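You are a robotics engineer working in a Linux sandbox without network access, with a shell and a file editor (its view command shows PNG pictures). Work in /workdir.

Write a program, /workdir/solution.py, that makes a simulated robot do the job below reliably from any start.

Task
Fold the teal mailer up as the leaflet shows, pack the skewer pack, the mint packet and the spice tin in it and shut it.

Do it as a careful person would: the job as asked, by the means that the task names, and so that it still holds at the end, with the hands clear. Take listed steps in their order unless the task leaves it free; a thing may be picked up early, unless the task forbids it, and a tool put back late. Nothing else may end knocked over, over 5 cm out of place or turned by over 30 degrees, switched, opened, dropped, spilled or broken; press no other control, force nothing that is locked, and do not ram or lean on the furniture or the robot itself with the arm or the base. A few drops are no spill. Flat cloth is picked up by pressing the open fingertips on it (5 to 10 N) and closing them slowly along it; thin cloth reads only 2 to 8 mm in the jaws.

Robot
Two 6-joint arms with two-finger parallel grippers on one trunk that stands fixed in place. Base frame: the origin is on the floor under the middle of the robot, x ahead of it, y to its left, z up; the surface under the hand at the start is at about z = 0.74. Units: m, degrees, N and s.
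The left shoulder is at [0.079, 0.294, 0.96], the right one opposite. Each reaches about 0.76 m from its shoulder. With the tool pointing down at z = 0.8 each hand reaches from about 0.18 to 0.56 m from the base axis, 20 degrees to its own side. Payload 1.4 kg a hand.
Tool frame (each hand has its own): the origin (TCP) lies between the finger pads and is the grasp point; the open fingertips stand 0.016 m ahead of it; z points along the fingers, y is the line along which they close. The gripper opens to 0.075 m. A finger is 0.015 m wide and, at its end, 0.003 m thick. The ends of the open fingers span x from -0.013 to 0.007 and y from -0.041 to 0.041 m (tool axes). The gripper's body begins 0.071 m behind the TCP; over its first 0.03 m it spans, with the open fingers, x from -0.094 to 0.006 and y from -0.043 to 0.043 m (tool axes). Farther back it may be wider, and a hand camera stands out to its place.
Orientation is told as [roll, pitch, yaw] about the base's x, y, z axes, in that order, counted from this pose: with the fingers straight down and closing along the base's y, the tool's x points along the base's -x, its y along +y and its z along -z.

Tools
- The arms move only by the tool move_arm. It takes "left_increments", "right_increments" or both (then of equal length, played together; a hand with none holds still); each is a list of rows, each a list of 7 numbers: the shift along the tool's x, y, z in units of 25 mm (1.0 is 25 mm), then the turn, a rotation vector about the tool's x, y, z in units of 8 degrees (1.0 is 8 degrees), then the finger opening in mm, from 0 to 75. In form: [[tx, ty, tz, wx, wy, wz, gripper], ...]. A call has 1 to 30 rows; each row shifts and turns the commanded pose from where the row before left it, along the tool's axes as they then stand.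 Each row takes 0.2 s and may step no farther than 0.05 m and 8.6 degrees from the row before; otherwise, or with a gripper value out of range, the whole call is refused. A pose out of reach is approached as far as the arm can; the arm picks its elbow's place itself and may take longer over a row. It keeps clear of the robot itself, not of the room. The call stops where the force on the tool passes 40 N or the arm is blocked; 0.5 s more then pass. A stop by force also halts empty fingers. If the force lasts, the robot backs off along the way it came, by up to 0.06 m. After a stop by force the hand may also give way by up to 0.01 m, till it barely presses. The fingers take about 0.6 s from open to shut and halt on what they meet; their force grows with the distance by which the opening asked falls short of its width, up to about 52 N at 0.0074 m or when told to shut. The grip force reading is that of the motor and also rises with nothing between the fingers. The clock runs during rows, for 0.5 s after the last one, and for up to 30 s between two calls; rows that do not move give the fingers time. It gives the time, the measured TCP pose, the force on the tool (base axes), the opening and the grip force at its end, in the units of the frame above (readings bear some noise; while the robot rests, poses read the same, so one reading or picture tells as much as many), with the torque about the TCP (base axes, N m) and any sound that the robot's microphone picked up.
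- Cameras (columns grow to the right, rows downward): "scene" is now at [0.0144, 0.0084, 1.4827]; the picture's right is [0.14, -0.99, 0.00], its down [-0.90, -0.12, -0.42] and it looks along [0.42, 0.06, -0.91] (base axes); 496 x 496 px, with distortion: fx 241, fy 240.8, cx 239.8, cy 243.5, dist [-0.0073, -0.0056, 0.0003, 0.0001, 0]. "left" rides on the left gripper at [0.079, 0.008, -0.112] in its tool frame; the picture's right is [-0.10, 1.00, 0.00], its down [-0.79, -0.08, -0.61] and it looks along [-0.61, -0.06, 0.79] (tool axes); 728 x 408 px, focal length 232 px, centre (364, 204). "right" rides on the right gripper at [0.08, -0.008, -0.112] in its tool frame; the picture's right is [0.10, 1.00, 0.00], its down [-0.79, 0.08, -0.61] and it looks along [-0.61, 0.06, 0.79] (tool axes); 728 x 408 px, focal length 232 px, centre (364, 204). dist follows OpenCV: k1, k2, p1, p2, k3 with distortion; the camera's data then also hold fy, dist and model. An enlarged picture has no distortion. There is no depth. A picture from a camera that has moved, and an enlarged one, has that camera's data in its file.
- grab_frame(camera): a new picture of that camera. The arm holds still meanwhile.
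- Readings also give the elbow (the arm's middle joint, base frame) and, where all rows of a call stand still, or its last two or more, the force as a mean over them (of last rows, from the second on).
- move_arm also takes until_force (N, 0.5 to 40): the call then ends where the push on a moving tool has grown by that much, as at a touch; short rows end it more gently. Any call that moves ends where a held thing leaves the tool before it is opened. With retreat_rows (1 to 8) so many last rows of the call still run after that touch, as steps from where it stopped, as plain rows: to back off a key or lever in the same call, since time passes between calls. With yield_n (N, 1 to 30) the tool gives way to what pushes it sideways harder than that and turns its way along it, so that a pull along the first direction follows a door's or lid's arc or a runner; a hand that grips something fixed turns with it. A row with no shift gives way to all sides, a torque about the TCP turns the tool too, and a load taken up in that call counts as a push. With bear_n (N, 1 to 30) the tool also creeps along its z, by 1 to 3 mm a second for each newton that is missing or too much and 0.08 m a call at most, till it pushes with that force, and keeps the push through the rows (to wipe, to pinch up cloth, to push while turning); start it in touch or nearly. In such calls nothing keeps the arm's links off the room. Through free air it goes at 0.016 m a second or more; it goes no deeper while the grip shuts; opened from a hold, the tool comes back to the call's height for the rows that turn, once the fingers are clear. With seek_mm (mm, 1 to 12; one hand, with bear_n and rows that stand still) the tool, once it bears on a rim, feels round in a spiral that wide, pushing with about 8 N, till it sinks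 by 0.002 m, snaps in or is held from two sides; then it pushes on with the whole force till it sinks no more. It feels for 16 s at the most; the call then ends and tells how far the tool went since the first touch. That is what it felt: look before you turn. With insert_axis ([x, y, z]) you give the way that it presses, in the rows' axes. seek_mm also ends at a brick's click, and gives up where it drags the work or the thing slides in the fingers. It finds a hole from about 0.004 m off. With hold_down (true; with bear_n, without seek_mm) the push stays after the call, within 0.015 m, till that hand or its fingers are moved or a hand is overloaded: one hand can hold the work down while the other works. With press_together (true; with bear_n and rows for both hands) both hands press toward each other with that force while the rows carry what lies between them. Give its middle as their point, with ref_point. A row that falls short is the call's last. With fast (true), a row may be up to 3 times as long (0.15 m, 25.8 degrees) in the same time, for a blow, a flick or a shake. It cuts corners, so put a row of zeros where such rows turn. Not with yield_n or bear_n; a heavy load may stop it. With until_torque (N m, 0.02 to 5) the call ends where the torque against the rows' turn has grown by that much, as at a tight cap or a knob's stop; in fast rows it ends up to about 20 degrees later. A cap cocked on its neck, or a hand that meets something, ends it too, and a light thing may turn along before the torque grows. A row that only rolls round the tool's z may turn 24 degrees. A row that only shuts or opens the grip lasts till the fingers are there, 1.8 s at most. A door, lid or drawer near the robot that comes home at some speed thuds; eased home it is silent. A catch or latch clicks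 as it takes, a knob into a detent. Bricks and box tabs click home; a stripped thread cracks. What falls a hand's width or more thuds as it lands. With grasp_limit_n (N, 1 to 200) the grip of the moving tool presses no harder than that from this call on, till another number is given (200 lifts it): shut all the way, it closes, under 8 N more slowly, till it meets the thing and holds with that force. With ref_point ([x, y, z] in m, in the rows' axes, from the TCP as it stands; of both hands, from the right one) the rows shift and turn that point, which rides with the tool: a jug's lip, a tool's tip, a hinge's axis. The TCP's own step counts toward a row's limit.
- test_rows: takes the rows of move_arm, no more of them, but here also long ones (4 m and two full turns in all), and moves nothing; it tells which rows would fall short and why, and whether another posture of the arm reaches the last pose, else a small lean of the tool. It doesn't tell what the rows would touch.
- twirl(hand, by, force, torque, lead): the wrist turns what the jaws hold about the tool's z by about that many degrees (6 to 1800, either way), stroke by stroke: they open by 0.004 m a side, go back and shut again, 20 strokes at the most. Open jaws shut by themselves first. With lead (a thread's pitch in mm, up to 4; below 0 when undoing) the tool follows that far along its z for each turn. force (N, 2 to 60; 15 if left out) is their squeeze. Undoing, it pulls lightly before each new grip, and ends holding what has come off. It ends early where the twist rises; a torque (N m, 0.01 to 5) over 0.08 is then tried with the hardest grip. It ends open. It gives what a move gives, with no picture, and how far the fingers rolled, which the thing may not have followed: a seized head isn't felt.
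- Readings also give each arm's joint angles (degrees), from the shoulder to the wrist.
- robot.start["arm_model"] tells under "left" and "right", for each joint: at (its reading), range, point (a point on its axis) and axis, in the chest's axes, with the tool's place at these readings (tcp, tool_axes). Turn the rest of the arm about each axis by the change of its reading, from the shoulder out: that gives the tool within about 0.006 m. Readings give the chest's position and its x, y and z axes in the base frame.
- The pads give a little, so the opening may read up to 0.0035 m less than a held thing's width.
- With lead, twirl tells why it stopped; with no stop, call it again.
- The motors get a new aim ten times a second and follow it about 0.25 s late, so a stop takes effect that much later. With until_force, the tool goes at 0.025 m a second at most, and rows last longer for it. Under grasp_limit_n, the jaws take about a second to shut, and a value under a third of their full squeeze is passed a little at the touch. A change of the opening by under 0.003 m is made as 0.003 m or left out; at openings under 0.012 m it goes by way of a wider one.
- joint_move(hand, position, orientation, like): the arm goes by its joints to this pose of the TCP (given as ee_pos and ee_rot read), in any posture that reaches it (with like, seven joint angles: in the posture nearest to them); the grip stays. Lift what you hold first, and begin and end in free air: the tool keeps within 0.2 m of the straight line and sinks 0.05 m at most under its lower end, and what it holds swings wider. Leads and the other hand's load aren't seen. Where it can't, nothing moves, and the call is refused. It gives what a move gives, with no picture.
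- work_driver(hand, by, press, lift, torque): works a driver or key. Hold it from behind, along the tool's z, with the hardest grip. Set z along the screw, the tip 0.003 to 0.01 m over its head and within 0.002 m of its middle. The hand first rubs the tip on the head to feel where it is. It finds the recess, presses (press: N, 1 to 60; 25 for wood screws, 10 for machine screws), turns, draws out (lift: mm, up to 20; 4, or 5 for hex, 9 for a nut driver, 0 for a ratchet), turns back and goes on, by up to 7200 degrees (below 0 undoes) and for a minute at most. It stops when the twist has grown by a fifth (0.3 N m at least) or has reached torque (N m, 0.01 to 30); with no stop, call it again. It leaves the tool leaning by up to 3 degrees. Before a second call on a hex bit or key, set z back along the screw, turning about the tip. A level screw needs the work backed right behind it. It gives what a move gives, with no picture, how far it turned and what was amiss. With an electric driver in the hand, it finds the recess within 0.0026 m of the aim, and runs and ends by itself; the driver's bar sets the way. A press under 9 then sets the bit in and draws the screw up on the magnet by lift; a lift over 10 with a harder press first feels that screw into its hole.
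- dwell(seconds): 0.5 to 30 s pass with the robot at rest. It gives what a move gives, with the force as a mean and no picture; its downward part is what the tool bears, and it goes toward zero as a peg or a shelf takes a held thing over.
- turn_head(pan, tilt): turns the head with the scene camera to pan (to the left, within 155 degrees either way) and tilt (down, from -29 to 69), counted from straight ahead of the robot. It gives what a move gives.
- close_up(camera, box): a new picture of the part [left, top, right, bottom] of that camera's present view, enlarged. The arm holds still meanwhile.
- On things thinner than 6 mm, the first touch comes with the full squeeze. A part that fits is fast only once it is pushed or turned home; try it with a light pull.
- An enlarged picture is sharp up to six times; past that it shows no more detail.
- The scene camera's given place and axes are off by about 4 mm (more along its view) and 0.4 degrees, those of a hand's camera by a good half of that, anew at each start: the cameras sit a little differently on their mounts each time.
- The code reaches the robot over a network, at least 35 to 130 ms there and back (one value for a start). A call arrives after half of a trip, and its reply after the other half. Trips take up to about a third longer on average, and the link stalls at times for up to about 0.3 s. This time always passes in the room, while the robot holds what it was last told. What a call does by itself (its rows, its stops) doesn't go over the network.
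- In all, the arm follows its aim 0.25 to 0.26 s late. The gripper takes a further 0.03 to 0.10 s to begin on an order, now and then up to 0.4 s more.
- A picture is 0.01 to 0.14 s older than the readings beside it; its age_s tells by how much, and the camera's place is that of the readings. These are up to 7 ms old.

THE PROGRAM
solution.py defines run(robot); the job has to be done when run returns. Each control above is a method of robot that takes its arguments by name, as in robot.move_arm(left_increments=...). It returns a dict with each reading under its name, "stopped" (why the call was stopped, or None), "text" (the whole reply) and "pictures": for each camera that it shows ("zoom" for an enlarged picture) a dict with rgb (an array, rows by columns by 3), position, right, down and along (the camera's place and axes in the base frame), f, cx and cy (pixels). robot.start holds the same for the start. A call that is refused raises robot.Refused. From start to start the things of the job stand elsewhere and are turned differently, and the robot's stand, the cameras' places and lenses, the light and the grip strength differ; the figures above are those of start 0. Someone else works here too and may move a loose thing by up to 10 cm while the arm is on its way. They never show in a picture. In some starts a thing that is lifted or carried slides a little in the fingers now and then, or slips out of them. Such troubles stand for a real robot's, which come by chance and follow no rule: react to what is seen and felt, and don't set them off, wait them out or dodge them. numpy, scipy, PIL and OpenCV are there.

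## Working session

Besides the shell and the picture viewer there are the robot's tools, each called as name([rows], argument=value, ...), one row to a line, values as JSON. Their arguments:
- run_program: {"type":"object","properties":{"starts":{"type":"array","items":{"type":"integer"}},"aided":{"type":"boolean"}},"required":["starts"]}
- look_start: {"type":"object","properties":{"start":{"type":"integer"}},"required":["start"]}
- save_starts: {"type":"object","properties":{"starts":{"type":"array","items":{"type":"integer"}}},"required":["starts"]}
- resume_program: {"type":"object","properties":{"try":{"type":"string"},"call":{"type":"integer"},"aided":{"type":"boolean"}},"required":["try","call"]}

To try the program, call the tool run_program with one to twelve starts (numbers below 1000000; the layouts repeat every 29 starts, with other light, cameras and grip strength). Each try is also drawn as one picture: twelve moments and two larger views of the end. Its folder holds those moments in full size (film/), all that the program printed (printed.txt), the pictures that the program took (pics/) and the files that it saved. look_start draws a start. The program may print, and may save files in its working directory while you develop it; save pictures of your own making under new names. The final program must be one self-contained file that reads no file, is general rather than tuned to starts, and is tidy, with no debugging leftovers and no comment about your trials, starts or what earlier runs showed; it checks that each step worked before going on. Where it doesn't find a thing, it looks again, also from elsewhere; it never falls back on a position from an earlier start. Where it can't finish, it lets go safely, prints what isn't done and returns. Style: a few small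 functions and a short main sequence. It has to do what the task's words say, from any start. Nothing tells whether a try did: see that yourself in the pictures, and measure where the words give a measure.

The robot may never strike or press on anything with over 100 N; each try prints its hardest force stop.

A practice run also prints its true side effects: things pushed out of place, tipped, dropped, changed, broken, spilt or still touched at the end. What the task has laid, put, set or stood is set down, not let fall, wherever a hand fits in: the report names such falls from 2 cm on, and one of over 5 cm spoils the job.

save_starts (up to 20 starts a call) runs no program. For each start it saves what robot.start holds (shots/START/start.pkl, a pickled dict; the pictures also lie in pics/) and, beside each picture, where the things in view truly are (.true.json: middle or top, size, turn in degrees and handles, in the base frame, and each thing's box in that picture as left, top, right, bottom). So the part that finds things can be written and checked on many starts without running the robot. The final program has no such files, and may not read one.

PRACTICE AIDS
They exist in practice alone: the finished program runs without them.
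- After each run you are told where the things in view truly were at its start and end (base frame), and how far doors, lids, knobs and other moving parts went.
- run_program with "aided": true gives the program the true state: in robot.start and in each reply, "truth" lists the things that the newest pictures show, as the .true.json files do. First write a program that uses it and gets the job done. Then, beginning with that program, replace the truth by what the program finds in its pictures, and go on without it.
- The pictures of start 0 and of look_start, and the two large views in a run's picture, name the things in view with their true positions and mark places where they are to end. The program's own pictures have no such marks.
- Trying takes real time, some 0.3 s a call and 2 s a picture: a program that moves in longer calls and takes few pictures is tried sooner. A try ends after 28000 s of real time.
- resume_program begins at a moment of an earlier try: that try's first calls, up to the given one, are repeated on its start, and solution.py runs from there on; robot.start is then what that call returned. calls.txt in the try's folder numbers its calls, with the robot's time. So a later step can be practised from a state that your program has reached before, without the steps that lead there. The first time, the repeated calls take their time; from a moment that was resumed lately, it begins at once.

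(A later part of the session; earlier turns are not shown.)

```bash
cd /workdir; cat src/3_mailer.py src/5_job.py src/8_pack.py src/9_run.py
```

```text
# ---------------------------------------------------------------- the mailer

CARD = 3.0


class Panel:
    """A stiff part of the blank: its corners (u, v) when flat, and the crease on which it hangs from its parent."""

    def __init__(self, parent, crease, corners):
        self.parent, self.corners = parent, np.array(corners, float)
        self.pivot = np.array([*crease, CARD / 2])
        self.axis = np.cross([*np.sign(self.corners.mean(0) - crease) * (self.pivot[:2] != 0), 0], UP)
        self.rim, self.outward = outline(self.corners)
        normals = np.unique(self.outward.round(6), axis=0)
        self.sides = np.c_[normals, -(self.corners @ normals.T).max(0)]

    def covers(self, points):
        return (points[:, :2] @ self.sides[:, :2].T + self.sides[:, 2]).max(1) <= 0


def outline(corners, spacing=3.0):
    """Points along a convex polygon, and their outward normals."""
    points, normals = [], []
    for a, b in zip(corners, np.roll(corners, -1, 0)):
        length = np.linalg.norm(b - a)
        count = int(length / spacing) + 1
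        normal = np.array([b[1] - a[1], a[0] - b[0]]) / length
        points += list(a + np.outer(np.arange(count) + 0.5, b - a) / count)
        normals += [normal * np.sign(normal @ (a - corners.mean(0)))] * count
    return np.array(points), np.array(normals)


def lay_out_blank():
    def mirrored(half):
        return half + [(u, -v) for u, v in half[::-1]]

    panels = {
        'base': Panel('table', (61.5, 0), mirrored([(-61.5, 103), (61.5, 103)])),
        'front': Panel('base', (-61.5, 0), mirrored([(-131.5, 100), (-61.5, 100)])),
        'back': Panel('base', (61.5, 0), mirrored([(61.5, 100), (131.5, 100)])),
        'lid': Panel('back', (131.5, 0), mirrored([(131.5, 91.5), (252, 91.5)])),
        'tuck': Panel('lid', (252, 0), mirrored([(252, 87.5), (300, 87.5), (310, 83), (316, 76), (318, 67)]))}
    wing = [(135, 91.5), (138, 103), (142, 112), (149, 122), (160, 135), (175, 146.5), (187, 153.5), (224, 153.5), (247, 91.5)]
    for side in (1, -1):
        for name, parent, corners in (
                ('front ear', 'front', [(-64, 100), (-129.5, 100), (-128, 132), (-113, 157), (-64, 157)]),
                ('back ear', 'back', [(64, 100), (129.5, 100), (128, 132), (113, 157), (64, 157)]),
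                ('wing', 'lid', wing),
                ('outer', 'base', [(-63, 103), (-63, 174), (63, 174), (63, 103)]),
                ('top', ('outer', side), [(-59, 174), (-59, 181), (59, 181), (59, 174)]),
                ('inner', ('top', side), [(-58.5, 181), (-56, 249), (56, 249), (58.5, 181)])):
            panels[name, side] = Panel(parent, (0, side * corners[0][1]), [(u, side * v) for u, v in corners])
    for panel in panels.values():
        panel.creased = np.any([other.covers(panel.rim + panel.outward) for other in panels.values()], 0)
    base = panels['base']
    for mirror in product((1, -1), repeat=2):
        rim, outward = outline(np.array([(20, 93.5), (46, 93.5), (46, 99.5), (20, 99.5)]) * mirror)  # a slot
        base.rim, base.outward = np.r_[base.rim, rim], np.r_[base.outward, -outward]
        base.creased = np.r_[base.creased, np.zeros(len(rim), bool)]
    return panels


PANELS = lay_out_blank()


def both(name, value):
    return {(name, 1): value, (name, -1): value}


class Mailer:
    """Where the mailer stands (x, y, heading of u) and how far each panel is folded."""

    def __init__(self, place, angles=None):
        self.place, self.angles = np.array(place, float), angles or dict.fromkeys(PANELS, 0.0)
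        self.frames = {'table': frame([*place[:2], TABLE], turning(np.radians(place[2]) * UP))}

    def bent(self, angles):
        return Mailer(self.place, {**self.angles, **angles})

    def moved(self, place):
        return Mailer(place, self.angles)

    def frame(self, name):
        if name not in self.frames:
            panel = PANELS[name]
            self.frames[name] = self.frame(panel.parent) @ hinged(panel.pivot, np.radians(self.angles[name]) * panel.axis)
        return self.frames[name]

    def point(self, point, name='table'):
        """A point of the flat blank, as the named panel carries it."""
        return carry(self.frame(name), point)

    def way(self, direction, name='table'):
        return self.frame(name)[:3, :3] @ np.array(direction, float)

    def local(self, point):
        return seen_from(self.frames['table'], point)

    def tool(self, point, along, camera, tip=TIP, name='table'):
        return self.frame(name) @ tool(np.array(point, float), along, camera, tip)

    def hand(self, point, lean, tip=TIP):
        return self.tool(point, *leaning(*lean), tip)

    def pinching(self, name, point, heading, side=-1):
        """The pose with the fingertips on both faces of a panel; `heading` is the fingers' way in the flat blank."""
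        return self.tool((*point, CARD / 2), level(heading), level(heading + 90 * side), name=name)

    def behind(self, name, point, lean, gap):
        """The pose with the shut fingertips `gap` off a point of a panel's outer face."""
        axes = self.hand(NONE, lean)[:3, :3]
        thickness = np.abs(self.way(UP, name) @ axes) @ [6, 3, 0]
        return tool(self.point((*point, -gap - thickness), name), axes[:, 2], axes[:, 0])

    def astride(self, side, point, tilt, lean, tip=TIP):
        """The pose with the jaws across a side wall; the fingers `tilt` toward the base and `lean` toward the lid."""
        inward, ahead = np.array([0, -side * sin(tilt), -cos(tilt)]), level(0)
        return self.tool(point, cos(lean) * inward + sin(lean) * ahead, sin(lean) * inward - cos(lean) * ahead, tip)

    def corners(self, name):
        flat = PANELS[name].corners
        return self.point(np.c_[flat, np.full(len(flat), CARD / 2)], name)

    def first_hit(self, eye, points):
        """How far along the way from the eye to each point the first panel lies (1 at the point)."""
        first = np.full(len(points), np.inf)
        for name, panel in PANELS.items():
            start, ends = seen_from(self.frame(name), eye), seen_from(self.frame(name), points)
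            share = (start[2] - CARD / 2) / (start[2] - ends[:, 2] + 1e-9)
            hit = panel.covers(start + share[:, None] * (ends - start)) & (share > 0)
            first[hit] = np.minimum(first, share)[hit]
        return first

    def rims(self, eye, inset=0.0, along=0.0):
        """Points along the panels' rims, on the faces that look toward the eye."""
        points = []
        for name, panel in PANELS.items():
            face = CARD * (seen_from(self.frame(name), eye)[2] > CARD / 2)
            rim = panel.rim + panel.outward @ [[-inset, along], [-along, -inset]]
            points.append(self.point(np.c_[rim, np.full(len(rim), face)], name))
        return np.vstack(points)

    def rims_in_sight(self, eye):
        """Which rim points show: cut edges that nothing hides, and creases against the table."""
        creased = np.concatenate([panel.creased for panel in PANELS.values()])
        shown = self.first_hit(eye, self.rims(eye, 1.0)) > 0.996
        shown[creased & shown] = np.isinf(self.first_hit(eye, self.rims(eye, -4.0)[creased & shown]))
        return shown



# ---------------------------------------------------------------- looking

LOOKS = [((300, 170, 200), (-20, 5, 0)), ((420, 150, 140), (-60, 25, 30)), ((410, 150, 140), (-90, 15, 0)),
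         ((450, 220, 140), (0, 35, 0)), ((500, 150, 140), (-45, 45, -60)), ((420, 190, 140), (-65, 50, -90)),
         ((340, 150, 140), (-85, 50, -60)), ((430, 240, 110), (-90, 8, -90)), ((320, 190, 160), (-20, 15, -70)),
         ((330, 200, 140), (-40, 10, 75)), ((540, 200, 150), (-30, 40, 0)), ((480, 130, 110), (-80, 44, -20))]


class Job(Rig):
    """The rig, and what it has last seen of the table, the mailer and the goods."""

    def __init__(self, robot):
        super().__init__(robot)
        self.box, self.goods, self.scene, self.eye, self.table, self.edge = None, {}, None, None, None, None

    def picture(self, camera):
        return View(self.call('grab_frame', camera=camera)['pictures'][camera])

    def zoom(self, points, margin):
        """A close-up of the scene round some points, with a margin in pixels."""
        pixels = self.scene.pixels(np.reshape(points, (-1, 3)))
        window = np.clip([pixels.min(0) - margin, pixels.max(0) + margin], 0, self.scene.size).astype(int)
        view = View(self.call('close_up', camera='scene', box=window.ravel().tolist())['pictures']['zoom'])
        view.camera = view.camera @ self.eye
        return view

    def overview(self):
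        return self.zoom([(x, y, TABLE) for x in (200, 800) for y in (-620, 620)], 0)

    def close_view(self):
        return self.zoom(np.vstack([self.box.corners(name) for name in PANELS]), 15)

    def look(self, loose=(), guesses=({},)):
        """Find the mailer anew. Panels may be `loose` by so many degrees about their angles in the best of the guesses."""
        loose = {**{name: 2 for name, angle in self.box.angles.items() if angle}, **dict(loose)}
        for attempt in range(4):
            view, before = self.overview() if attempt == 2 else self.close_view(), self.box
            turns = range(-30, 31, 6) if attempt < 2 else range(0, 360, 6)
            self.box = max((find_mailer(view, before.bent(guess), loose, turns) for guess in guesses), key=partial(explained, view))
            if np.linalg.norm(self.box.place[:2] - before.place[:2]) < 30 and explained(view, self.box) > 0.35 * len(view.edges) + 60:
                return self.box
        raise Trouble('the mailer is not to be made out')

    def expect_bent(self, spread, *guesses):
        self.box = self.box.bent(guesses[0])
        return self.look(dict.fromkeys(guesses[0], spread), guesses)

    def stand_back(self):
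        """Swing both arms out of the scene camera's sight."""
        self.play({arm: arm.swing(np.radians([-68, 5, 100, 75, 90, 0])) for arm in self.arms})

    def stand_by(self):
        """Both hands to their waiting places beside the mailer."""
        self.play({arm: arm.route(self.box.hand((-40, 215 * arm.side, 140), sided(arm.side, -60, 42, -75)), width=0) for arm in self.arms})

    def find(self, name):
        """Where one of the goods lies on the table: seen close, else in the whole scene, else by a hand's camera."""
        def views():
            if name in self.goods:
                yield self.zoom([*self.goods[name][:2], TABLE], 50)
            yield self.overview()
            self.stand_back()
            yield self.overview()
            for arm in self.arms:
                arm.go(tool(np.array([330, 380 * arm.side, 960]), *leaning(0, 0, 0)))
                yield self.from_hand(arm)
                self.stand_back()

        table = cv2.dilate(np.uint8(self.table), np.ones((21, 21)))
        for view in views():
            for place in find_good(view, name):
                if (table & stencil([outline_of(name, place)])).any():
                    self.goods[name] = place
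                    return place
        raise Trouble(f'the {name} is not to be found')

    def from_hand(self, arm):
        self.wait(0.5)
        view = self.picture(arm.name)
        view.camera = arm.pose @ arm.mount
        return view


def survey(job):
    """Find the flat blank and the table, and with the blank's known size the scene camera's true distance."""
    job.call('turn_head', pan=0, tilt=61)
    job.stand_back()
    job.scene, job.eye = job.picture('scene'), np.eye(4)
    job.box = find_mailer(job.overview(), Mailer([450, 0, 0]), {}, range(0, 360, 6))
    job.look()
    view = job.close_view()
    given = view.camera

    def state(numbers):
        view.camera = given @ nudge([0, 0, numbers[3], 0, 0, 0])
        return job.box.moved(numbers[:3])

    numbers = align(view, state, [*job.box.place, 0], [5, 5, 1, 6], (3, 2, 2))[0]
    job.box, job.eye = state(numbers), np.linalg.inv(given) @ view.camera
    job.table, job.edge = table_top(job.overview(), job.box)


def calibrate_arms(job):
    """Look at the blank with both hands' cameras from many poses, to learn where the hands truly are."""
    box, shots = job.look(), {arm: [] for arm in job.arms}
    for (x, y, height), lean in LOOKS:
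        job.play({arm: arm.route(tool(np.array([x, arm.side * y, TABLE + height]), *leaning(*sided(arm.side, *lean))), width=75)
                  for arm in job.arms})
        job.wait(1)
        for arm in job.arms:
            shots[arm].append((arm.joints, job.picture(arm.name)))
    job.stand_back()
    expect(np.abs(job.look().place - box.place).max() < 2, 'the blank has been moved')
    for arm in job.arms:
        calibrate(arm, box, shots[arm])


# ---------------------------------------------------------------- packing and shutting

def gripping(point, heading, cant=0):
    """The pose that holds a flat thing by its long sides, canted about its length."""
    point = np.asarray(point, float)
    return hinged(point, np.radians(cant) * level(heading)) @ tool(point, *leaning(heading, 20, 0))


def bed_of(name):
    """The height in the mailer of what one of the goods is laid on."""
    return CARD + sum(GOODS[other][2] for other in list(GOODS)[:list(GOODS).index(name)])


def over_bed(job, arm, name, u, v, height):
    """The grip on one of the goods over the mailer, canted so that the wrist clears the lid."""
    return gripping(job.box.point((u, v, bed_of(name) + 5 + height)), job.box.place[2] - 81 * arm.side, 8 * arm.side)


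def take(arm, name, pose, width):
    arm.reach(shifted(pose, 22 * UP), width=width)
    arm.reach(pose, step=6)
    arm.grip(0, 20)
    arm.fetched = pose
    expect(abs(arm.opening - GOODS[name][1]) < 5, f'the fingers missed the {name}')


def set_down(job, arm, name):
    above = 96 - bed_of(name)
    arm.reach(over_bed(job, arm, name, 0, 0, 10), step=10)
    expect(abs(arm.opening - GOODS[name][1]) < 5, f'the {name} has slipped')
    arm.go(over_bed(job, arm, name, 0, 0, -1), push=-UP, step=3)
    arm.fetched = None
    arm.grip(GOODS[name][1] + 9)
    arm.go(over_bed(job, arm, name, 0, 0, above), over_bed(job, arm, name, -15, 230 * arm.side, above + 20), step=25)
    job.stand_back()


def lies_in_box(job, name):
    """The (u, v) at which one of the goods lies in the mailer, or None."""
    box = job.look()
    for place in find_good(job.zoom(box.corners('base'), 12), name, bed_of(name)):
        spot = box.local([*place[:2], TABLE])[:2]
        if (np.abs(spot) < [45, 70]).all():
            return spot


def fetch(job, name):
    """Carry one of the goods low over the table, then over a side wall into the mailer."""
    arm = park(job, name, stencil([job.box.point([(-150, -180, 0), (-150, 180, 0), (150, 180, 0), (150, -180, 0)])]))
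    place, above = job.goods[name], 96 - bed_of(name)
    natural = outward(arm, place)[1] - 15 * arm.side
    start = np.array([*place[:2], TABLE + 5, natural + wrapped(place[2] - natural, 180)])
    end = np.array([*job.box.point((-15, 225 * arm.side, 42)), job.box.place[2] - 81 * arm.side])
    pick, arm.width = gripping(start[:3], start[3]), 75
    arm.play(arm.swing(arm.solve(shifted(pick, 80 * UP), NEUTRAL)))
    take(arm, name, pick, 75)
    arm.go(*(gripping(row[:3], row[3]) for row in np.linspace(start + [0, 0, 34, 0], end, 4)), step=25, turn=6)
    expect(abs(arm.opening - GOODS[name][1]) < 5, f'the {name} has slipped')
    job.look()
    arm.go(*(over_bed(job, arm, name, u, v * arm.side, above) for u, v in ((-15, 205), (-8, 60), (0, 0))), step=25, turn=6)
    set_down(job, arm, name)


def pack(job, name):
    """Lay one of the goods lengthwise in the middle of the mailer, on those before it."""
    job.stand_back()
    if lies_in_box(job, name) is None:
        fetch(job, name)
    length, width, _ = GOODS[name]
    for _ in range(3):
        spot, arm = lies_in_box(job, name), job.left
        expect(spot is not None, f'the {name} is not in the mailer')
        if abs(spot[0]) < 12 and abs(spot[1]) < min(84 - length / 2, 20):
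            job.goods.pop(name, None)
            return
        arm.width = width + 16
        arm.play(arm.swing(arm.solve(over_bed(job, arm, name, -15, 230, 110), NEUTRAL)))
        arm.go(over_bed(job, arm, name, *spot, 96 - bed_of(name)))
        take(arm, name, over_bed(job, arm, name, *spot, 1), arm.width)
        set_down(job, arm, name)
    raise Trouble(f'the {name} does not lie in the middle')


def tuck_grip(box, side):
    return box.pinching('tuck', (294, 62 * side), -102 * side, -side)


def take_tuck(job, arm):
    pose = tuck_grip(job.box, arm.side)
    arm.go(drawn_back(pose, 75), width=36)
    arm.reach(drawn_back(pose, 40), pose, step=15)
    arm.pinch('tuck flap')


def fold_tuck(job):
    job.stand_by()
    box, arm = job.look({'lid': 4, 'tuck': 4}), job.right

    def aim(tuck, lid, down):
        return tuck_grip(box.bent({'tuck': tuck, 'lid': lid}), arm.side), 0, -down * UP

    take_tuck(job, arm)
    start = box.angles['tuck']
    arm.follow([(start, box.angles['lid'], 0), (start + 15, 4, 6), (104, 3, 6)], aim, [5, 2, 2], burst=6)
    job.wait(6)
    arm.follow([(104, 3, 6), (58, 1, 6)], aim, 6)
    arm.let_go(80, 36)
    expect(job.expect_bent(12, {'tuck': 56}).angles['tuck'] > 45, 'the tuck flap has not stayed bent')


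WING = [(-10, 188, -80, 62, -90, 0), (15, 188, -77, 61, -92, 3), (90, 188, -68, 60, -100, 4),
        (130, 188, -55, 58, -110, 3), (150, 188, -45, 60, -110, 2)]


def fold_wing(job, side):
    arm, holder = job.hands(side)
    take_tuck(job, holder)
    holder.play(holder.stay(-6 * UP))
    job.look()
    push_flap(job, arm, ('wing', side), 139, WING)
    holder.let_go(80, 36)
    expect(job.look({('wing', side): 12}).angles['wing', side] > 84, 'a wing has not stayed in')


def shut_lid(job):
    """Lead the tuck flap in behind the front wall between the open fingers, and press the lid down."""
    arm, box = job.right, job.look()

    def aim(lid, tuck, tilt, width, down):
        point = box.local(box.bent({'lid': lid, 'tuck': tuck}).point((294, 0, 0), 'tuck'))
        return box.hand(point, (0, tilt, -90), finger(width / 2)), width, -down * UP

    tuck = box.angles['tuck']
    keys = [(0, tuck, 50, 52, 0), (3, tuck + 10, 48, 52, 4), (12, 105, 30, 52, 5), (26, 112, 10, 46, 5), (30, 118, 10, 36, 5),
            (45, 118, 22, 36, 3), (58, 118, 33, 36, 2), (67, 114, 40, 39, 2)]
    start = aim(*keys[0])[0]
    arm.go(shifted(start, box.way([-30, -150, 30])), shifted(start, box.way([-20, 0, 30])), width=52)
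    arm.reach(shifted(start, 8 * UP))
    arm.glide(keys, aim)
    for lid, width, force in ((74, 48, 2), (80, 60, 3), (88, 66, 4), (90, 66, 8), (90, 66, 14)):
        point = box.local(box.bent({'lid': lid}).point((226, 0, 0), 'lid'))
        arm.go(box.hand(point, (0, 30, -90), finger(-width / 2)), width=width, push=-force * UP, step=4)
    job.wait(10)
    arm.lift(60)
    job.stand_back()
    job.box = box.bent({'lid': 90, 'tuck': 90, **both('wing', 90)})
    expect(job.look({'lid': 15}).angles['lid'] > 85, 'the lid is not down')


# ---------------------------------------------------------------- the job

STEPS = [('find the blank', survey),
         ('calibrate the arms', calibrate_arms),
         ('make room', make_room),
         ('fold the front wall', fold_front_wall),
         ('fold the back wall', fold_back_wall),
         ('centre the mailer', centre),
         ('fold the left ears', partial(fold_ears, side=1)),
         ('fold the right ears', partial(fold_ears, side=-1)),
         ('square the walls up', square_up),
         ('lock the left wall', partial(fold_side_wall, side=1)),
         ('lock the right wall', partial(fold_side_wall, side=-1)),
         *((f'pack the {name}', partial(pack, name=name)) for name in GOODS),
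         ('fold the tuck flap', fold_tuck),
         ('fold the left wing', partial(fold_wing, side=1)),
         ('fold the right wing', partial(fold_wing, side=-1)),
         ('shut the lid', shut_lid)]


def retreat(job):
    """Let go of whatever the hands touch and take them away, last the one that holds the mailer down."""
    with suppress(Trouble):
        job.relax()
    for arm in sorted(job.arms, key=lambda arm: -arm.push[2] * (arm.width == 0)):
        with suppress(Trouble):
            arm.grip(min(75, arm.opening + 20))
            arm.go(drawn_back(arm.goal, 40), step=20)
        with suppress(Trouble):
            arm.lift(70)
    with suppress(Trouble):
        job.stand_back()


def carry_out(job, step):
    for _ in range(TRIES):
        try:
            step(job)
            return True
        except Trouble as trouble:
            print(trouble)
            retreat(job)
    return False


TRIES = 1


def run(robot):
    job = Job(robot)
    for number, (_, step) in enumerate(STEPS):
        if not carry_out(job, step):
            print('Not done:', ', '.join(what for what, _ in STEPS[number:]))
            return
    print('The mailer is folded, packed and shut.')
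```

View /workdir/runs/078_start12/film.png

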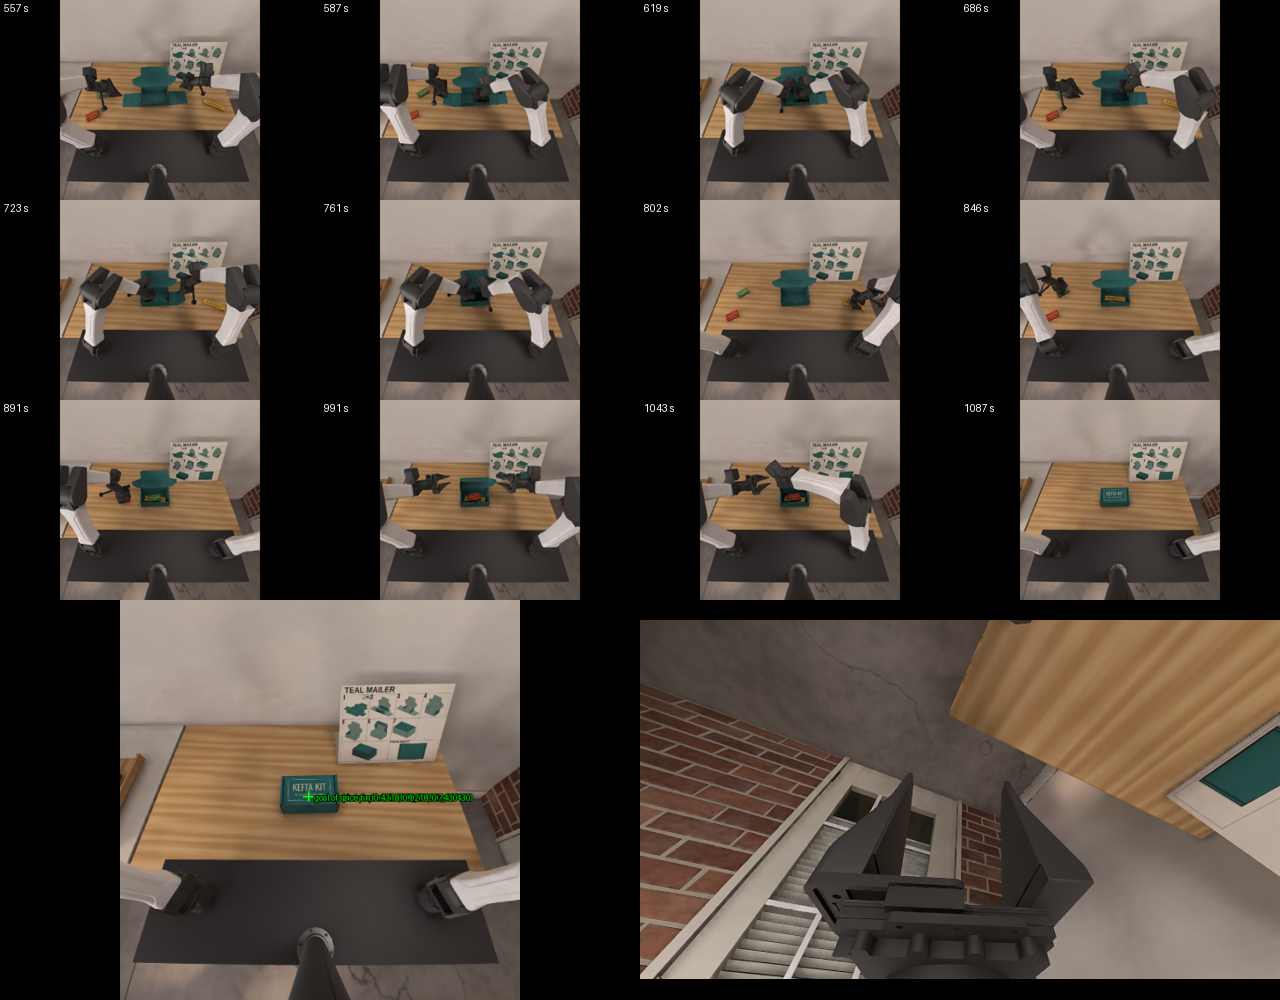

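```bash
cd /workdir; cat dev/hooks.py; cat dev/x1.py; cat l.sh; cat runs/078_start12/printed.txt | tail -30
```

```text
# ---------------------------------------------------------------- DEV HOOKS
import pickle, sys, zlib, base64, time
CK = ''
np.set_printoptions(precision=1, suppress=True, linewidth=200)
NAMES = {'front wall': 'front', 'back wall': 'back', 'lid': 'lid', 'tuck flap': 'tuck'}
for _w, _s in (('left', 1), ('right', -1)):
    for _a, _b in (('front ear',) * 2, ('back ear',) * 2, ('outer wall', 'outer'), ('wall top', 'top'), ('inner wall', 'inner'), ('lid wing', 'wing')): NAMES[f'{_w} {_a}'] = (_b, _s)
def _short(n): return n if isinstance(n, str) else 'rl'[n[1] > 0] + ''.join(w[0] for w in n[0].split()).upper()
def log(*a):
    with open('log.txt', 'a') as f: print(*a, file=f)
SEEN = {}; TR = {}
def _ints(v): return ','.join(str(round(a)) for a in v)
def _truth(r):
    T = {t['name'].replace('teal mailer ', ''): t for t in r.get('truth', [])}; now = {_short(n): T[k]['now'] for k, n in NAMES.items() if k in T}
    if 'teal mailer' in T: m = T['teal mailer']; now.update(x=m['centre'][0] * 1000, y=m['centre'][1] * 1000, yaw=wrapped(m['yaw'] + 90), base=m['tilt'])
    for k in GOODS:
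        if k in T: now.update({k[:2] + c: 1000 * v for c, v in zip('xyz', T[k]['centre'])}); now[k[:2] + 'w'] = T[k]['yaw']; now[k[:2] + 't'] = T[k]['tilt']
    TR.update(now); new = {k: round(v) for k, v in now.items() if abs(SEEN.get(k, 0) - round(v)) > 1}; SEEN.update(new)
    return ' '.join(f'{k}={v}' for k, v in new.items())
def _where():
    f = sys._getframe(2); out = []
    while f and f.f_code.co_name != 'carry_out':
        if f.f_code.co_name not in ('play', '_logplay', 'go', 'move', '<lambda>', '_carry'): out.append(f'{f.f_code.co_name}:{f.f_lineno}')
        f = f.f_back
    return '<'.join(out[:2])
_move = Rig.move
def _logmove(g, control, **kw):
    r = _move(g, control, **kw); s = ''
    for a in g.arms:
        if a.name + '_increments' in kw and getattr(g, 'box', None):
            at = lambda P: g.box.local(carry(P, TIP))
            s += f" {a.name[0].upper()} p{_ints(at(a.pose))} e{_ints(at(a.pose) - at(a.goal))} w{a.opening:.0f} F{_ints(r[a.name + '_wrist_force'])}"
    snd = ' '.join(str(v) for k, v in r.items() if 'sound' in k and v)
    log(f"  {r['time_s']:.0f} {_where()}{s} | {_truth(r)} {snd} {'STOP ' + r['stopped'][:150] if r.get('stopped') else ''}".rstrip()); return r
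Rig.move = _logmove
_call = Rig.call
def _logcall(g, control, **kw):
    r = _call(g, control, **kw); g.last = r; return r
Rig.call = _logcall
_jlook = Job.look
def _loglook(job, *a, **k):
    prior = (job.box.place, job.box.angles)
    try: return _jlook(job, *a, **k)
    finally:
        t = _truth(job.last); b = job.box
        if 'truth' in job.last and any(prior[1].values()):
            p = job.last['pictures']['zoom']; pickle.dump(dict(pic={**p, 'rgb': cv2.imencode('.png', p['rgb'])[1]}, eye=job.eye, prior=prior, args=(a, k), true=dict(TR), got=(b.place, b.angles), where=_where()), open(f"look_{job.reply['time_s']:04.0f}.pkl", 'wb'))
        log(f"{job.reply['time_s']:.0f} LOOK {_where()} {b.place}" + (f" d{_ints(b.place - [TR['x'], TR['y'], TR['yaw']])} " if 'x' in TR else ' ') + ' '.join(f'{_short(n)}={v:.0f}' + (f'({TR[_short(n)]:.0f})' if abs(TR.get(_short(n), v) - v) > 2.5 else '') for n, v in b.angles.items() if abs(v) > 2.5 or abs(TR.get(_short(n), 0)) > 2.5), '|', t)
Job.look = _loglook
_jfind = Job.find
def _logfind(job, name):
    old = job.goods.get(name, np.zeros(3)); p = _jfind(job, name)
    if np.abs(old - p)[:2].max() > 3: log(f"{job.reply['time_s']:.0f} FOUND {name} {p}")
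    return p
Job.find = _logfind
_expect = expect
def expect(c, what):
    if not c: log('TROUBLE', what, _where())
    _expect(c, what)
def save(job, name):
    sc = {k: getattr(job.scene, k) for k in ('camera', 'focal', 'centre', 'size')}
    pickle.dump(dict(i=job.index, t=job.reply['time_s'], start={k: v for k, v in job.first.items() if k not in ('pictures', 'truth')}, arms=[{k: v for k, v in a.__dict__.items() if k != 'rig'} for a in job.arms], scene=sc,
        box=(job.box.place, job.box.angles), job={k: v for k, v in job.__dict__.items() if k not in ('robot', 'reply', 'left', 'right', 'arms', 'scene', 'box', 'first', 'last')}), open(f'ck_{name}.pkl', 'wb'))
_carry = carry_out; STOP = 99
def carry_out(job, step):
    i = [s for _, s in STEPS].index(step)
    if i < FIRST: return True
    if i >= STOP: return False
    job.index = i
    if job.scene is not None: save(job, i)
    log(f"{job.reply['time_s']:.0f} STEP {i} {STEPS[i][0]}")
    ok = _carry(job, step)
    if i == 1: log('ERRORS', *[f'{np.degrees(a.errors[:6])} {a.errors[6:]}' for a in job.arms], 'edge', job.edge)
    return ok
_init = Job.__init__; FIRST = 0
def _resume(job, robot):
    global FIRST
    ck = pickle.loads(zlib.decompress(base64.b64decode(CK))) if CK else None
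    if not ck: _init(job, robot); job.first = robot.start; return
    class Old: start = ck['start']
    _init(job, Old); job.robot, job.reply, job.first, FIRST = robot, robot.start, ck['start'], ck['i']; job.__dict__.update(ck['job']); job.box = Mailer(*ck['box'])
    job.scene = View.__new__(View); job.scene.__dict__.update(ck['scene'])
    for a, d in zip(job.arms, ck['arms']): a.__dict__.update(d)
Job.__init__ = _resume

def fine(job, tag, arm):
    T = {t['name'].replace('teal mailer ', ''): t for t in job.last.get('truth', [])}; c = arm.name[0]
    log('     ', tag, ' '.join(f"{_short(n)}={T[k]['now']:.1f}" for k, n in NAMES.items() if k in T and _short(n) in ('front', 'back', c + 'O', c + 'T', c + 'I')), f"w={arm.opening:.1f} g={job.reply[arm.name + '_gripper_force']}", np.degrees(step_between(arm.goal, arm.pose)[1]))
_ph = press_home
def press_home(job, arm, force, width):
    fine(job, 'before', arm); _ph(job, arm, force, width); fine(job, f'F{force} w{width}', arm)
#!/bin/bash
# ./l.sh runs/X [all] : short log
if [ -n "$2" ]; then grep -v "stand_back\|wait:" $1/log.txt | cut -c1-${W:-200}; else grep "STEP\|LOOK\|TROUBLE\|STOP\|ERRORS\|FOUND\|click" $1/log.txt | cut -c1-${W:-200}; fi
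The mailer is folded, packed and shut.
```

```bash
cd /workdir; grep -il click runs/*/log.txt runs/*/printed.txt runs/*/calls.txt 2>/dev/null; sed -n 1,400p runs/078_start12/log.txt | cut -c1-230 | awk 'NR>=28 && NR<=110'
```

```text
runs/055_start0/log.txt
runs/057_start0/log.txt
  598 reach:249<roll_side:1267 L p18,257,16 e0,-3,-1 w0 F-3,-2,5 |
  599 reach:259<roll_side:1267 L p19,258,17 e1,-1,1 w0 F4,0,-2 |
  600 reach:259<roll_side:1267 L p17,260,16 e-1,1,-1 w0 F4,0,-4 |
  600 reach:259<roll_side:1267 L p15,257,15 e-3,-2,-2 w0 F-2,-1,-3 |
  601 reach:259<roll_side:1267 L p20,260,17 e2,1,1 w0 F-1,-2,-2 |
  603 roll_side:1268<fold_side_wall:1288 L p18,221,16 e0,2,0 w0 F2,3,2 | lO=2 lT=23 lI=9
  605 follow:306<glide:312 L p18,206,56 e0,5,-6 w15 F4,4,-6 | lO=17 lT=30 lI=12
  607 follow:306<glide:312 L p19,175,76 e1,4,-3 w50 F2,4,1 | lO=41 lT=35 lI=14
  609 follow:306<glide:312 L p19,130,82 e1,2,1 w75 F-2,3,4 | lO=71 lT=31
  611 follow:306<glide:312 L p19,87,74 e1,3,3 w75 F-6,6,6 | lO=91 lT=37
  613 follow:306<glide:312 L p25,79,65 e7,0,8 w63 F-1,3,-3 | lFE=97 lBE=98 lT=66 lI=18
  615 follow:306<glide:312 L p22,84,42 e4,-2,1 w42 F-5,4,4 | lFE=90 lBE=91 lO=89 lT=83 lI=54
  617 follow:306<glide:312 L p16,87,32 e-2,-4,-7 w39 F-3,4,3 | lBE=89 lI=69
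  619 follow:306<glide:312 L p16,95,33 e-2,-1,-4 w32 F-5,7,0 | lI=81
  625 follow:306<glide:312 L p21,98,35 e3,-1,1 w24 F0,-2,4 | lBE=91 lT=73 lI=99
  627 follow:306<glide:312 L p21,102,35 e3,-2,3 w18 F3,-5,1 | lT=69 lI=110
      before front=83.3 back=83.6 lO=90.4 lT=68.6 lI=110.0 w=18.3 g=4.7 [ 0.2 -0.3 -0.8]
  630 press_home:1276<press_home:1607 L p22,101,19 e4,-2,1 w18 F-1,1,3 | lT=74 lI=106  STOP stopped in row 8 (left hand): the held thing left the tool; the commanded pose is now the measured one
  631 relax:368<press_home:1276 |
  632 relax:368<press_home:1276 |
  633 relax:374<press_home:1276 R p5,-46,4 e-3,-2,-1 w0 F-5,-3,20 |
  634 press_home:1276<press_home:1607 L p18,99,15 e0,-4,-2 w18 F0,3,11 | lT=76
      F14 w18 front=83.4 back=83.4 lO=90.1 lT=75.6 lI=104.6 w=17.7 g=0.9 [ 1.1  0.1 -0.9]
  635 ease:277<unhold:1055 R p8,-44,7 e0,0,2 w0 F-8,-4,5 | lI=104
  636 unhold:1056<fold_side_wall:1292 R p0,-70,109 e8,5,8 w0 F-2,0,-4 |
  637 over_wall:1051<unhold:1057 R p-9,-108,139 e1,2,4 w0 F5,3,0 | lT=78 lI=102
  639 draw_walls_upright:1196<fold_side_wall:1293 R p-31,-152,106 e-1,-2,-4 w0 F1,0,3 |
  640 draw_walls_upright:1203<fold_side_wall:1293 R p-47,-80,88 e-8,0,-4 w0 F2,-1,4 | lT=80
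  641 reach:249<press:272 R p-44,-80,76 e-5,1,-3 w0 F1,-1,4 | lI=100
  642 reach:259<press:272 R p-38,-80,79 e1,1,0 w0 F6,1,-4 | front=88 back=88
  643 reach:259<press:272 R p-39,-80,80 e1,1,1 w0 F5,1,-4 |
  644 reach:259<press:272 R p-41,-80,78 e-2,0,-1 w0 F1,0,3 |
  644 reach:259<press:272 R p-38,-79,80 e1,1,2 w0 F-6,-2,2 |
  646 press:273<draw_walls_upright:1204 R p-39,-79,68 e1,1,1 w0 F1,-1,8 |
  648 follow:306<draw_walls_upright:1205 R p-33,-78,66 e-1,2,2 w0 F-8,0,9 | front=91 rFE=98
  649 ease:277<lift:280 R p-33,-77,67 e-2,3,2 w0 F-7,0,3 | rFE=95
  650 lift:281<draw_walls_upright:1206 R p-28,-76,102 e4,4,7 w0 F-2,1,-2 |
  651 draw_walls_upright:1203<fold_side_wall:1293 R p55,-83,96 e1,1,4 w0 F-6,-4,2 |
  652 reach:249<press:272 R p54,-85,77 e-1,-2,-1 w0 F1,-1,3 |
  653 reach:259<press:272 R p57,-84,81 e2,0,2 w0 F2,-1,4 |
  654 reach:259<press:272 R p53,-84,78 e-1,0,-1 w0 F0,0,2 |
  655 reach:259<press:272 R p55,-82,79 e0,1,1 w0 F-6,-3,2 |
  656 reach:259<press:272 R p56,-82,81 e1,2,2 w0 F2,-2,4 |
  658 press:273<draw_walls_upright:1204 R p56,-82,69 e1,1,2 w0 F1,-1,7 |
  659 follow:306<draw_walls_upright:1205 R p52,-82,69 e4,2,4 w0 F7,1,1 | back=91 rBE=88
  660 ease:277<lift:280 R p53,-82,69 e5,2,5 w0 F6,1,-5 |
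  660 lift:281<draw_walls_upright:1206 R p52,-83,101 e5,1,7 w0 F-2,0,-3 |
  662 draw_walls_upright:1207<fold_side_wall:1293 R p10,-174,131 e10,-4,1 w0 F-1,1,-5 |
      before front=91.0 back=91.1 lO=90.3 lT=80.0 lI=100.2 w=17.9 g=2.3 [ 0.9  0.5 -0.5]
  663 press_home:1276<press_home:1607 L p16,100,14 e-2,-4,-4 w18 F1,0,16 |
      F18 w18 front=91.0 back=91.1 lO=90.3 lT=80.0 lI=100.2 w=17.9 g=2.2 [ 1.   0.7 -0.5]
      before front=91.0 back=91.1 lO=90.3 lT=80.0 lI=100.2 w=17.9 g=2.2 [ 1.   0.7 -0.5]
  666 press_home:1276<press_home:1607 L p16,95,13 e-2,-8,-5 w15 F0,2,16 | y=15
      F18 w14 front=91.0 back=91.1 lO=90.3 lT=80.1 lI=100.1 w=15.0 g=11.4 [ 2.1  0.9 -2. ]
      before front=91.0 back=91.1 lO=90.3 lT=80.1 lI=100.1 w=15.0 g=11.4 [ 2.1  0.9 -2. ]
  668 press_home:1276<press_home:1607 L p14,99,12 e-4,-5,-5 w18 F2,1,16 | x=429 y=18 yaw=2
      F20 w18 front=91.0 back=91.0 lO=89.9 lT=81.2 lI=99.1 w=18.2 g=1.4 [ 1.5  1.3 -0.5]
  669 ease:277<fold_side_wall:1298 L p19,100,17 e1,-4,0 w18 F1,0,1 |
  671 over_wall:1051<hold_base:1280 R p-12,-103,136 e-2,7,1 w0 F-8,-3,-2 |
  672 hold:1044<hold_base:1281 R p-16,-76,96 e-7,-1,-4 w0 F-8,-5,0 |
  674 reach:249<press:272 R p4,-46,17 e-4,-2,-2 w0 F-6,-5,2 |
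  674 reach:259<press:272 R p14,-41,24 e6,3,5 w0 F-7,-6,3 |
  675 reach:259<press:272 R p11,-42,21 e3,2,2 w0 F2,0,2 |
  676 reach:259<press:272 R p7,-45,18 e-1,-1,-1 w0 F-1,-2,2 |
  677 reach:259<press:272 R p5,-45,16 e-3,-1,-3 w0 F0,-2,4 |
  679 press:273<hold:1045 R p4,-46,5 e-4,-2,0 w0 F-2,-2,22 |
679 LOOK hold:1046<hold_base:1281 [427.   11.6   1.9] d-2,-6,0 front=91 back=90 lFE=90 lBE=90 lW=10 lO=89 lT=90(81) lI=90(99) rFE=93 rBE=91(88) | 
  681 grip:289<fold_side_wall:1301 L p18,102,18 e1,-3,1 w36 F0,1,0 |
  684 fold_side_wall:1302 L p-41,220,132 e-1,5,-8 w36 F-7,-4,-2 |
  685 ease:277<unhold:1055 R p9,-43,6 e-2,-1,1 w0 F-2,-4,8 |
  686 unhold:1056<fold_side_wall:1304 R p4,-69,107 e8,5,6 w0 F-2,0,-3 |
  687 over_wall:1051<unhold:1057 R p-4,-106,142 e6,4,7 w0 F6,4,1 |
  691 stand_by:806<fold_side_wall:1305 L p-44,216,136 e-3,1,-4 w0 F-5,-4,-1 R p-40,-217,138 e0,-2,-2 w0 F8,-1,-1 |
691 LOOK fold_side_wall:1306 [425.4  11.5   2.3] d-4,-6,0 front=93 back=90 lFE=90 lBE=90 lW=9 lO=89 lT=89(80) lI=90(99) rFE=95 rBE=89 | 
691 STEP 10 lock the right wall
  696 over_wall:1051<hold_base:1280 L p-13,108,133 e-3,-2,-2 w0 F-1,0,3 |
  697 hold:1044<hold_base:1281 L p-15,78,94 e-7,3,-7 w0 F-6,4,-1 |
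  699 reach:249<press:272 L p2,48,14 e-6,4,-5 w0 F-6,5,1 |
  699 reach:259<press:272 L p14,41,22 e6,-3,3 w0 F-2,3,-2 |
  700 reach:259<press:272 L p9,43,20 e1,-1,1 w0 F5,-2,-2 |
  701 reach:259<press:272 L p6,45,18 e-2,1,-1 w0 F5,-2,-2 |
  702 reach:259<press:272 L p8,44,19 e0,0,0 w0 F-3,3,-2 |
  704 press:273<hold:1045 L p2,45,3 e-6,1,-2 w0 F-1,0,20 |
```

```bash
cd /workdir; grep -n -i -B7 -A5 click runs/055_start0/log.txt | cut -c1-260; echo ------; grep -n -i -B7 -A4 click runs/057_start0/log.txt | cut -c1-260; grep -n -i "sound\|click" dev/*.py | cut -c1-200 | head
```

```text
12-{'left outer': 90.2, 'left inner': 107.9, 'left wall ': 69.1, 'back wall': 84.2, 'front wall': 83.0}
13-411 down 14  | p6,107,18 e-2,7,8 r2,1,0 F-5,2,28 
14-{'left outer': 90.2, 'left inner': 107.9, 'left wall ': 69.1, 'back wall': 84.2, 'front wall': 83.0}
15-412 down 20  | p3,110,16 e-5,10,6 r3,1,0 F-6,4,35 
16-{'left outer': 90.2, 'left inner': 107.8, 'left wall ': 69.1, 'back wall': 84.2, 'front wall': 83.0}
17-414 squeeze lT=71 lI=109 | p4,111,16 e-4,11,6 r3,1,0 F-6,7,36 w8.8 
18-{'left outer': 90.4, 'left inner': 108.8, 'left wall ': 71.3, 'back wall': 84.2, 'front wall': 83.1}
19:SOUND 415.6 click, click
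20:416 open front=84 back=85 lT=84 lI=95 | p5,99,15 e-3,-1,5 r1,0,0 F-4,-2,31 ['click, click']
21-{'left inner': 95.0, 'left outer': 89.6, 'left wall ': 84.4, 'back wall': 85.1, 'front wall': 83.8}
22-417 off lFE=89 lT=86 lI=94 | p11,92,22 e3,-8,12 r0,-2,0 F-3,-3,13 
23-{'left inner': 93.6, 'left outer': 89.5, 'left wall ': 85.8, 'back wall': 85.4, 'front wall': 84.2}
24-418 up front=88 back=88 lFE=90 | p13,98,103 e5,-2,3 r0,-2,0 F-1,0,-4 
------
6-476 roll [90. 90. 37. 63.] rT=67 rI=15 | p7,-57,86 e7,-3,10 r1,-2,-1 F-2,-3,-2 
7-478 roll [ 90. 135.   7.  40.] rBE=95 rT=99 rI=26 | p9,-66,54 e9,-1,10 r1,-2,-1 F-5,-6,3 
8-480 roll [ 90. 160. -13.  32.] rBE=93 rI=52 | p10,-78,44 e10,2,11 r2,-2,-1 F-6,-8,3 
9-482 roll [ 90. 170. -13.  24.] rBE=92 rI=61 | p10,-86,45 e10,2,13 r1,-2,-1 F-1,1,10 w25.7 
10-484 roll [ 90. 180. -13.  16.] rFE=93 rBE=93 rT=74 rI=96 x=436 | p13,-92,47 e13,2,16 r2,-2,-1 F1,2,8 w18.7 
11-486 roll [ 90. 180.  -4.   9.] rFE=90 rBE=90 rT=71 rI=109 | p13,-98,48 e13,-3,18 r0,-3,-1 F2,2,5 w10.3 
12-488 palm rT=72 | p13,-102,29 e9,-2,9 r0,-2,0 F-2,0,11 w8.6 
13:SOUND 490.2 click, click
14:490 lock 14 front=89 back=89 lT=85 rT=90 rI=90 | p3,-100,16 e-1,0,-4 r0,1,1 F2,0,16 w13.4 ['click, click']
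15-502 locked lW=12 |  
dev/arm.py:42:        s.last = r; s.heard += ''.join(str(r[k]) for k in r if 'sound' in k or 'heard' in k)
dev/arm.py:61:                if 'sound' in k or 'heard' in k: log('SOUND', r['time_s'], r[k])
dev/fold.py:177:        if 'click' in g.heard: break
dev/hooks.py:35:    snd = ' '.join(str(v) for k, v in r.items() if 'sound' in k and v)
dev/lab.py:26:    snd = [v for k, v in g.last.items() if 'sound' in k or 'heard' in k]
dev/mock2.py:78:        s.t += 0.6 + 0.2 * max(len(kw.get(h + '_increments', [])) for h in ('left', 'right')); s.r['time_s'] = round(s.t, 1); s.r['sound'] = os.environ.get('SOUND','')
```

```bash
cd /workdir; sed -n 111,175p runs/078_start12/log.txt | cut -c1-200 | grep -v "reach:\|stand_b"; ls runs/078_start12/pics | head -50; grep -c . runs/078_start12/calls.txt; sed -n 420,440p runs/078_start12/calls.txt
```

```text
704 LOOK hold:1046<hold_base:1281 [425.2  11.5   2.3] d-4,-7,0 front=93 back=90 lFE=90 lBE=90 lW=9 lO=89 lT=89(80) lI=90(99) rFE=96 rBE=89 | 
  707 raise_side_edge:1235<fold_side_wall:1287 R p2,-240,90 e2,2,-3 w40 F-10,-2,-1 |
  714 press:273<raise_side_edge:1236 R p1,-239,4 e1,0,-1 w40 F1,-1,8 |
  715 raise_side_edge:1238<fold_side_wall:1287 R p3,-231,4 e3,-2,1 w40 F-10,-5,5 |
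  716 raise_side_edge:1239<fold_side_wall:1287 R p2,-225,4 e2,4,0 w41 F-8,-8,5 |
  717 follow:306<raise_side_edge:1240 R p2,-225,17 e2,3,0 w40 F10,-3,-4 | rO=2 rT=3 rI=2
  719 follow:306<raise_side_edge:1240 R p3,-222,32 e3,2,-1 w40 F11,-4,-2 | rT=8 rI=7
  720 follow:306<raise_side_edge:1240 R p2,-217,47 e2,-2,-2 w40 F10,-5,-1 | rO=5 rT=12 rI=11
  722 follow:306<raise_side_edge:1240 R p2,-209,59 e2,-6,-3 w40 F9,-5,0 | rT=21 rI=15
  723 follow:306<raise_side_edge:1240 R p2,-192,71 e2,-4,-1 w40 F8,-3,1 | rO=0 rT=43
  724 follow:306<raise_side_edge:1240 R p2,-189,74 e2,-5,0 w40 F9,-4,2 | rT=46
  726 wait:338<raise_side_edge:1241 |
  728 follow:306<raise_side_edge:1242 R p3,-219,46 e3,-2,-1 w40 F-10,-1,0 | rT=27 rI=6
  729 raise_side_edge:1243<fold_side_wall:1287 R p1,-257,47 e1,0,1 w40 F4,0,-2 | rT=23 rI=4
  732 roll_side:1266<fold_side_wall:1288 R p11,-259,32 e-7,1,-10 w0 F1,0,3 |
  736 roll_side:1268<fold_side_wall:1288 R p17,-221,18 e-1,-1,2 w0 F4,-2,-2 | rO=2 rT=27 rI=6
  738 follow:306<glide:312 R p21,-205,60 e3,-5,-2 w9 F4,-2,-7 | rO=15 rT=36 rI=8
  740 follow:306<glide:312 R p20,-174,79 e2,-3,0 w50 F2,-3,4 | rO=40 rT=40 rI=10
  742 follow:306<glide:312 R p19,-129,84 e1,-2,3 w75 F-2,-3,6 | rO=66
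  743 follow:306<glide:312 R p21,-86,78 e3,-1,7 w75 F-6,-5,6 | rBE=90 rO=90
  746 follow:306<glide:312 R p25,-79,67 e7,0,10 w62 F-2,-3,-4 | rT=68 rI=14
  748 follow:306<glide:312 R p26,-83,48 e8,4,7 w42 F-5,-4,5 | rT=99 rI=30
  750 follow:306<glide:312 R p18,-86,36 e0,6,-4 w36 F-3,-3,3 | rI=50
  753 follow:306<glide:312 R p18,-92,35 e0,4,-2 w32 F-5,-7,1 | rFE=93 rI=62
  755 follow:306<glide:312 R p19,-94,36 e1,5,2 w25 F-3,-2,6 | rBE=94 rT=81 rI=86
  758 follow:306<glide:312 R p23,-100,38 e5,3,6 w18 F1,0,0 | rFE=90 rBE=90 rI=100 x=432 y=20  STOP stopped in row 6 (right hand): the held thing left the tool; the commanded pose is now the measured o
  758 relax:368<follow:306 |
  759 relax:368<follow:306 |
  760 relax:374<follow:306 L p5,48,3 e-3,4,-2 w0 F-6,1,18 |
  761 follow:306<glide:312 R p22,-99,38 e4,4,5 w18 F1,1,5 |
      before back=90.4 rO=89.7 rT=80.2 rI=99.1 w=18.2 g=1.0 [-0.7 -0.5  0.6]
  764 press_home:1276<press_home:1607 R p16,-102,14 e-2,1,-3 w18 F1,2,17 | rT=90 rI=90
      F14 w18 back=90.4 rO=90.3 rT=90.3 rI=89.8 w=18.3 g=1.3 [-0.6  0.9  0.5]
      before back=90.4 rO=90.3 rT=90.3 rI=89.8 w=18.3 g=1.3 [-0.6  0.9  0.5]
  765 press_home:1276<press_home:1607 R p14,-103,12 e-4,0,-6 w18 F1,2,20 | rT=94 rI=86
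      F18 w18 back=90.4 rO=90.3 rT=94.0 rI=86.3 w=18.3 g=0.9 [-0.6  1.2  0.5]
      before back=90.4 rO=90.3 rT=94.0 rI=86.3 w=18.3 g=0.9 [-0.6  1.2  0.5]
  768 press_home:1276<press_home:1607 R p14,-101,12 e-4,2,-5 w15 F-2,-1,23 |
      F18 w14 back=90.4 rO=90.3 rT=94.0 rI=86.4 w=15.2 g=11.6 [-1.4  1.5  1.9]
      before back=90.4 rO=90.3 rT=94.0 rI=86.4 w=15.2 g=11.6 [-1.4  1.5  1.9]
  770 press_home:1276<press_home:1607 R p12,-102,11 e-6,1,-7 w18 F0,-1,23 |
      F20 w18 back=90.3 rO=90.4 rT=94.1 rI=85.3 w=18.5 g=1.5 [-1.3  1.7  1. ]
  771 ease:277<fold_side_wall:1298 R p17,-100,15 e-1,4,-3 w18 F-1,0,4 |
  772 grip:289<fold_side_wall:1301 R p18,-100,15 e0,3,-2 w36 F1,0,3 |
  775 fold_side_wall:1302 R p-40,-220,133 e0,-5,-7 w36 F-8,2,-1 |
  776 ease:277<unhold:1055 L p10,46,8 e2,2,3 w0 F-4,4,5 |
  778 unhold:1056<fold_side_wall:1304 L p-4,72,102 e4,-3,1 w0 F-2,-1,-3 |
  779 over_wall:1051<unhold:1057 L p-6,109,137 e4,-1,2 w0 F6,-4,1 |
782 LOOK fold_side_wall:1306 [427.9  12.9   3.2] d-4,-6,0 front=93 back=89 lFE=90 lBE=90 lW=9 lO=89 lT=89(80) lI=91(99) rFE=90 rBE=90 rO=89 rT=91(94) rI=90(85) | 
782 STEP 11 pack the skewer pack
787 LOOK lies_in_box:1350<pack:1377 [427.8  12.9   3.2] d-4,-6,0 front=93 back=89 lFE=90 lBE=90 lW=10 lO=89 lT=89(80) lI=91(99) rFE=90 rBE=90 rO=89 rT=91(94) rI=90(85) | 
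  794 fetch:1365<pack:1378 R p-80,-442,86 e0,0,1 w75 F0,0,3 |
444_zoom.json
444_zoom.png
523_zoom.json
523_zoom.png
531_zoom.json
531_zoom.png
540_zoom.json
540_zoom.png
591_zoom.json
591_zoom.png
593_zoom.json
593_zoom.png
594_zoom.json
594_zoom.png
595_zoom.json
595_zoom.png
610_zoom.json
610_zoom.png
618_zoom.json
618_zoom.png
619_zoom.json
619_zoom.png
621_zoom.json
621_zoom.png
622_zoom.json
622_zoom.png
623_zoom.json
623_zoom.png
636_zoom.json
636_zoom.png
646_zoom.json
646_zoom.png
647_zoom.json
647_zoom.png
649_zoom.json
649_zoom.png
650_zoom.json
650_zoom.png
651_zoom.json
651_zoom.png
666_zoom.json
666_zoom.png
677_zoom.json
677_zoom.png
678_zoom.json
678_zoom.png
680_zoom.json
680_zoom.png
697_zoom.json
697_zoom.png
726
420 605.3 s move_arm
421 607.1 s move_arm
422 609.0 s move_arm
423 610.8 s move_arm
424 612.6 s move_arm
425 614.9 s move_arm
426 616.8 s move_arm
427 618.6 s move_arm
428 625.4 s move_arm
429 627.3 s move_arm
430 629.9 s move_arm
431 630.6 s joint_move
432 631.5 s joint_move
433 632.8 s move_arm
434 633.8 s move_arm
435 634.8 s move_arm
436 636.0 s move_arm
437 637.2 s move_arm
438 639.1 s move_arm
439 640.3 s move_arm
440 641.1 s move_arm
```

```bash
cd /workdir; grep -l -a "click" -r runs --include=*.pkl | head; grep -a -o -h ".\{0,40\}\(heard\|sound\).\{0,60\}" -r runs/05[5-9]_start0 runs/06[0-2]_start0 --include=*.pkl --include=*.txt --include=*.json | sort | uniq -c | sort -rn | head -20; grep -a -o -h ".\{0,40\}\(heard\|sound\|thud\).\{0,60\}" -r runs --include=printed.txt --include=log.txt | sort | uniq -c | sort -rn | head
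```

```text
runs/063_start24/data.pkl
runs/006_start4/log.pkl
runs/063_start12/data.pkl
```

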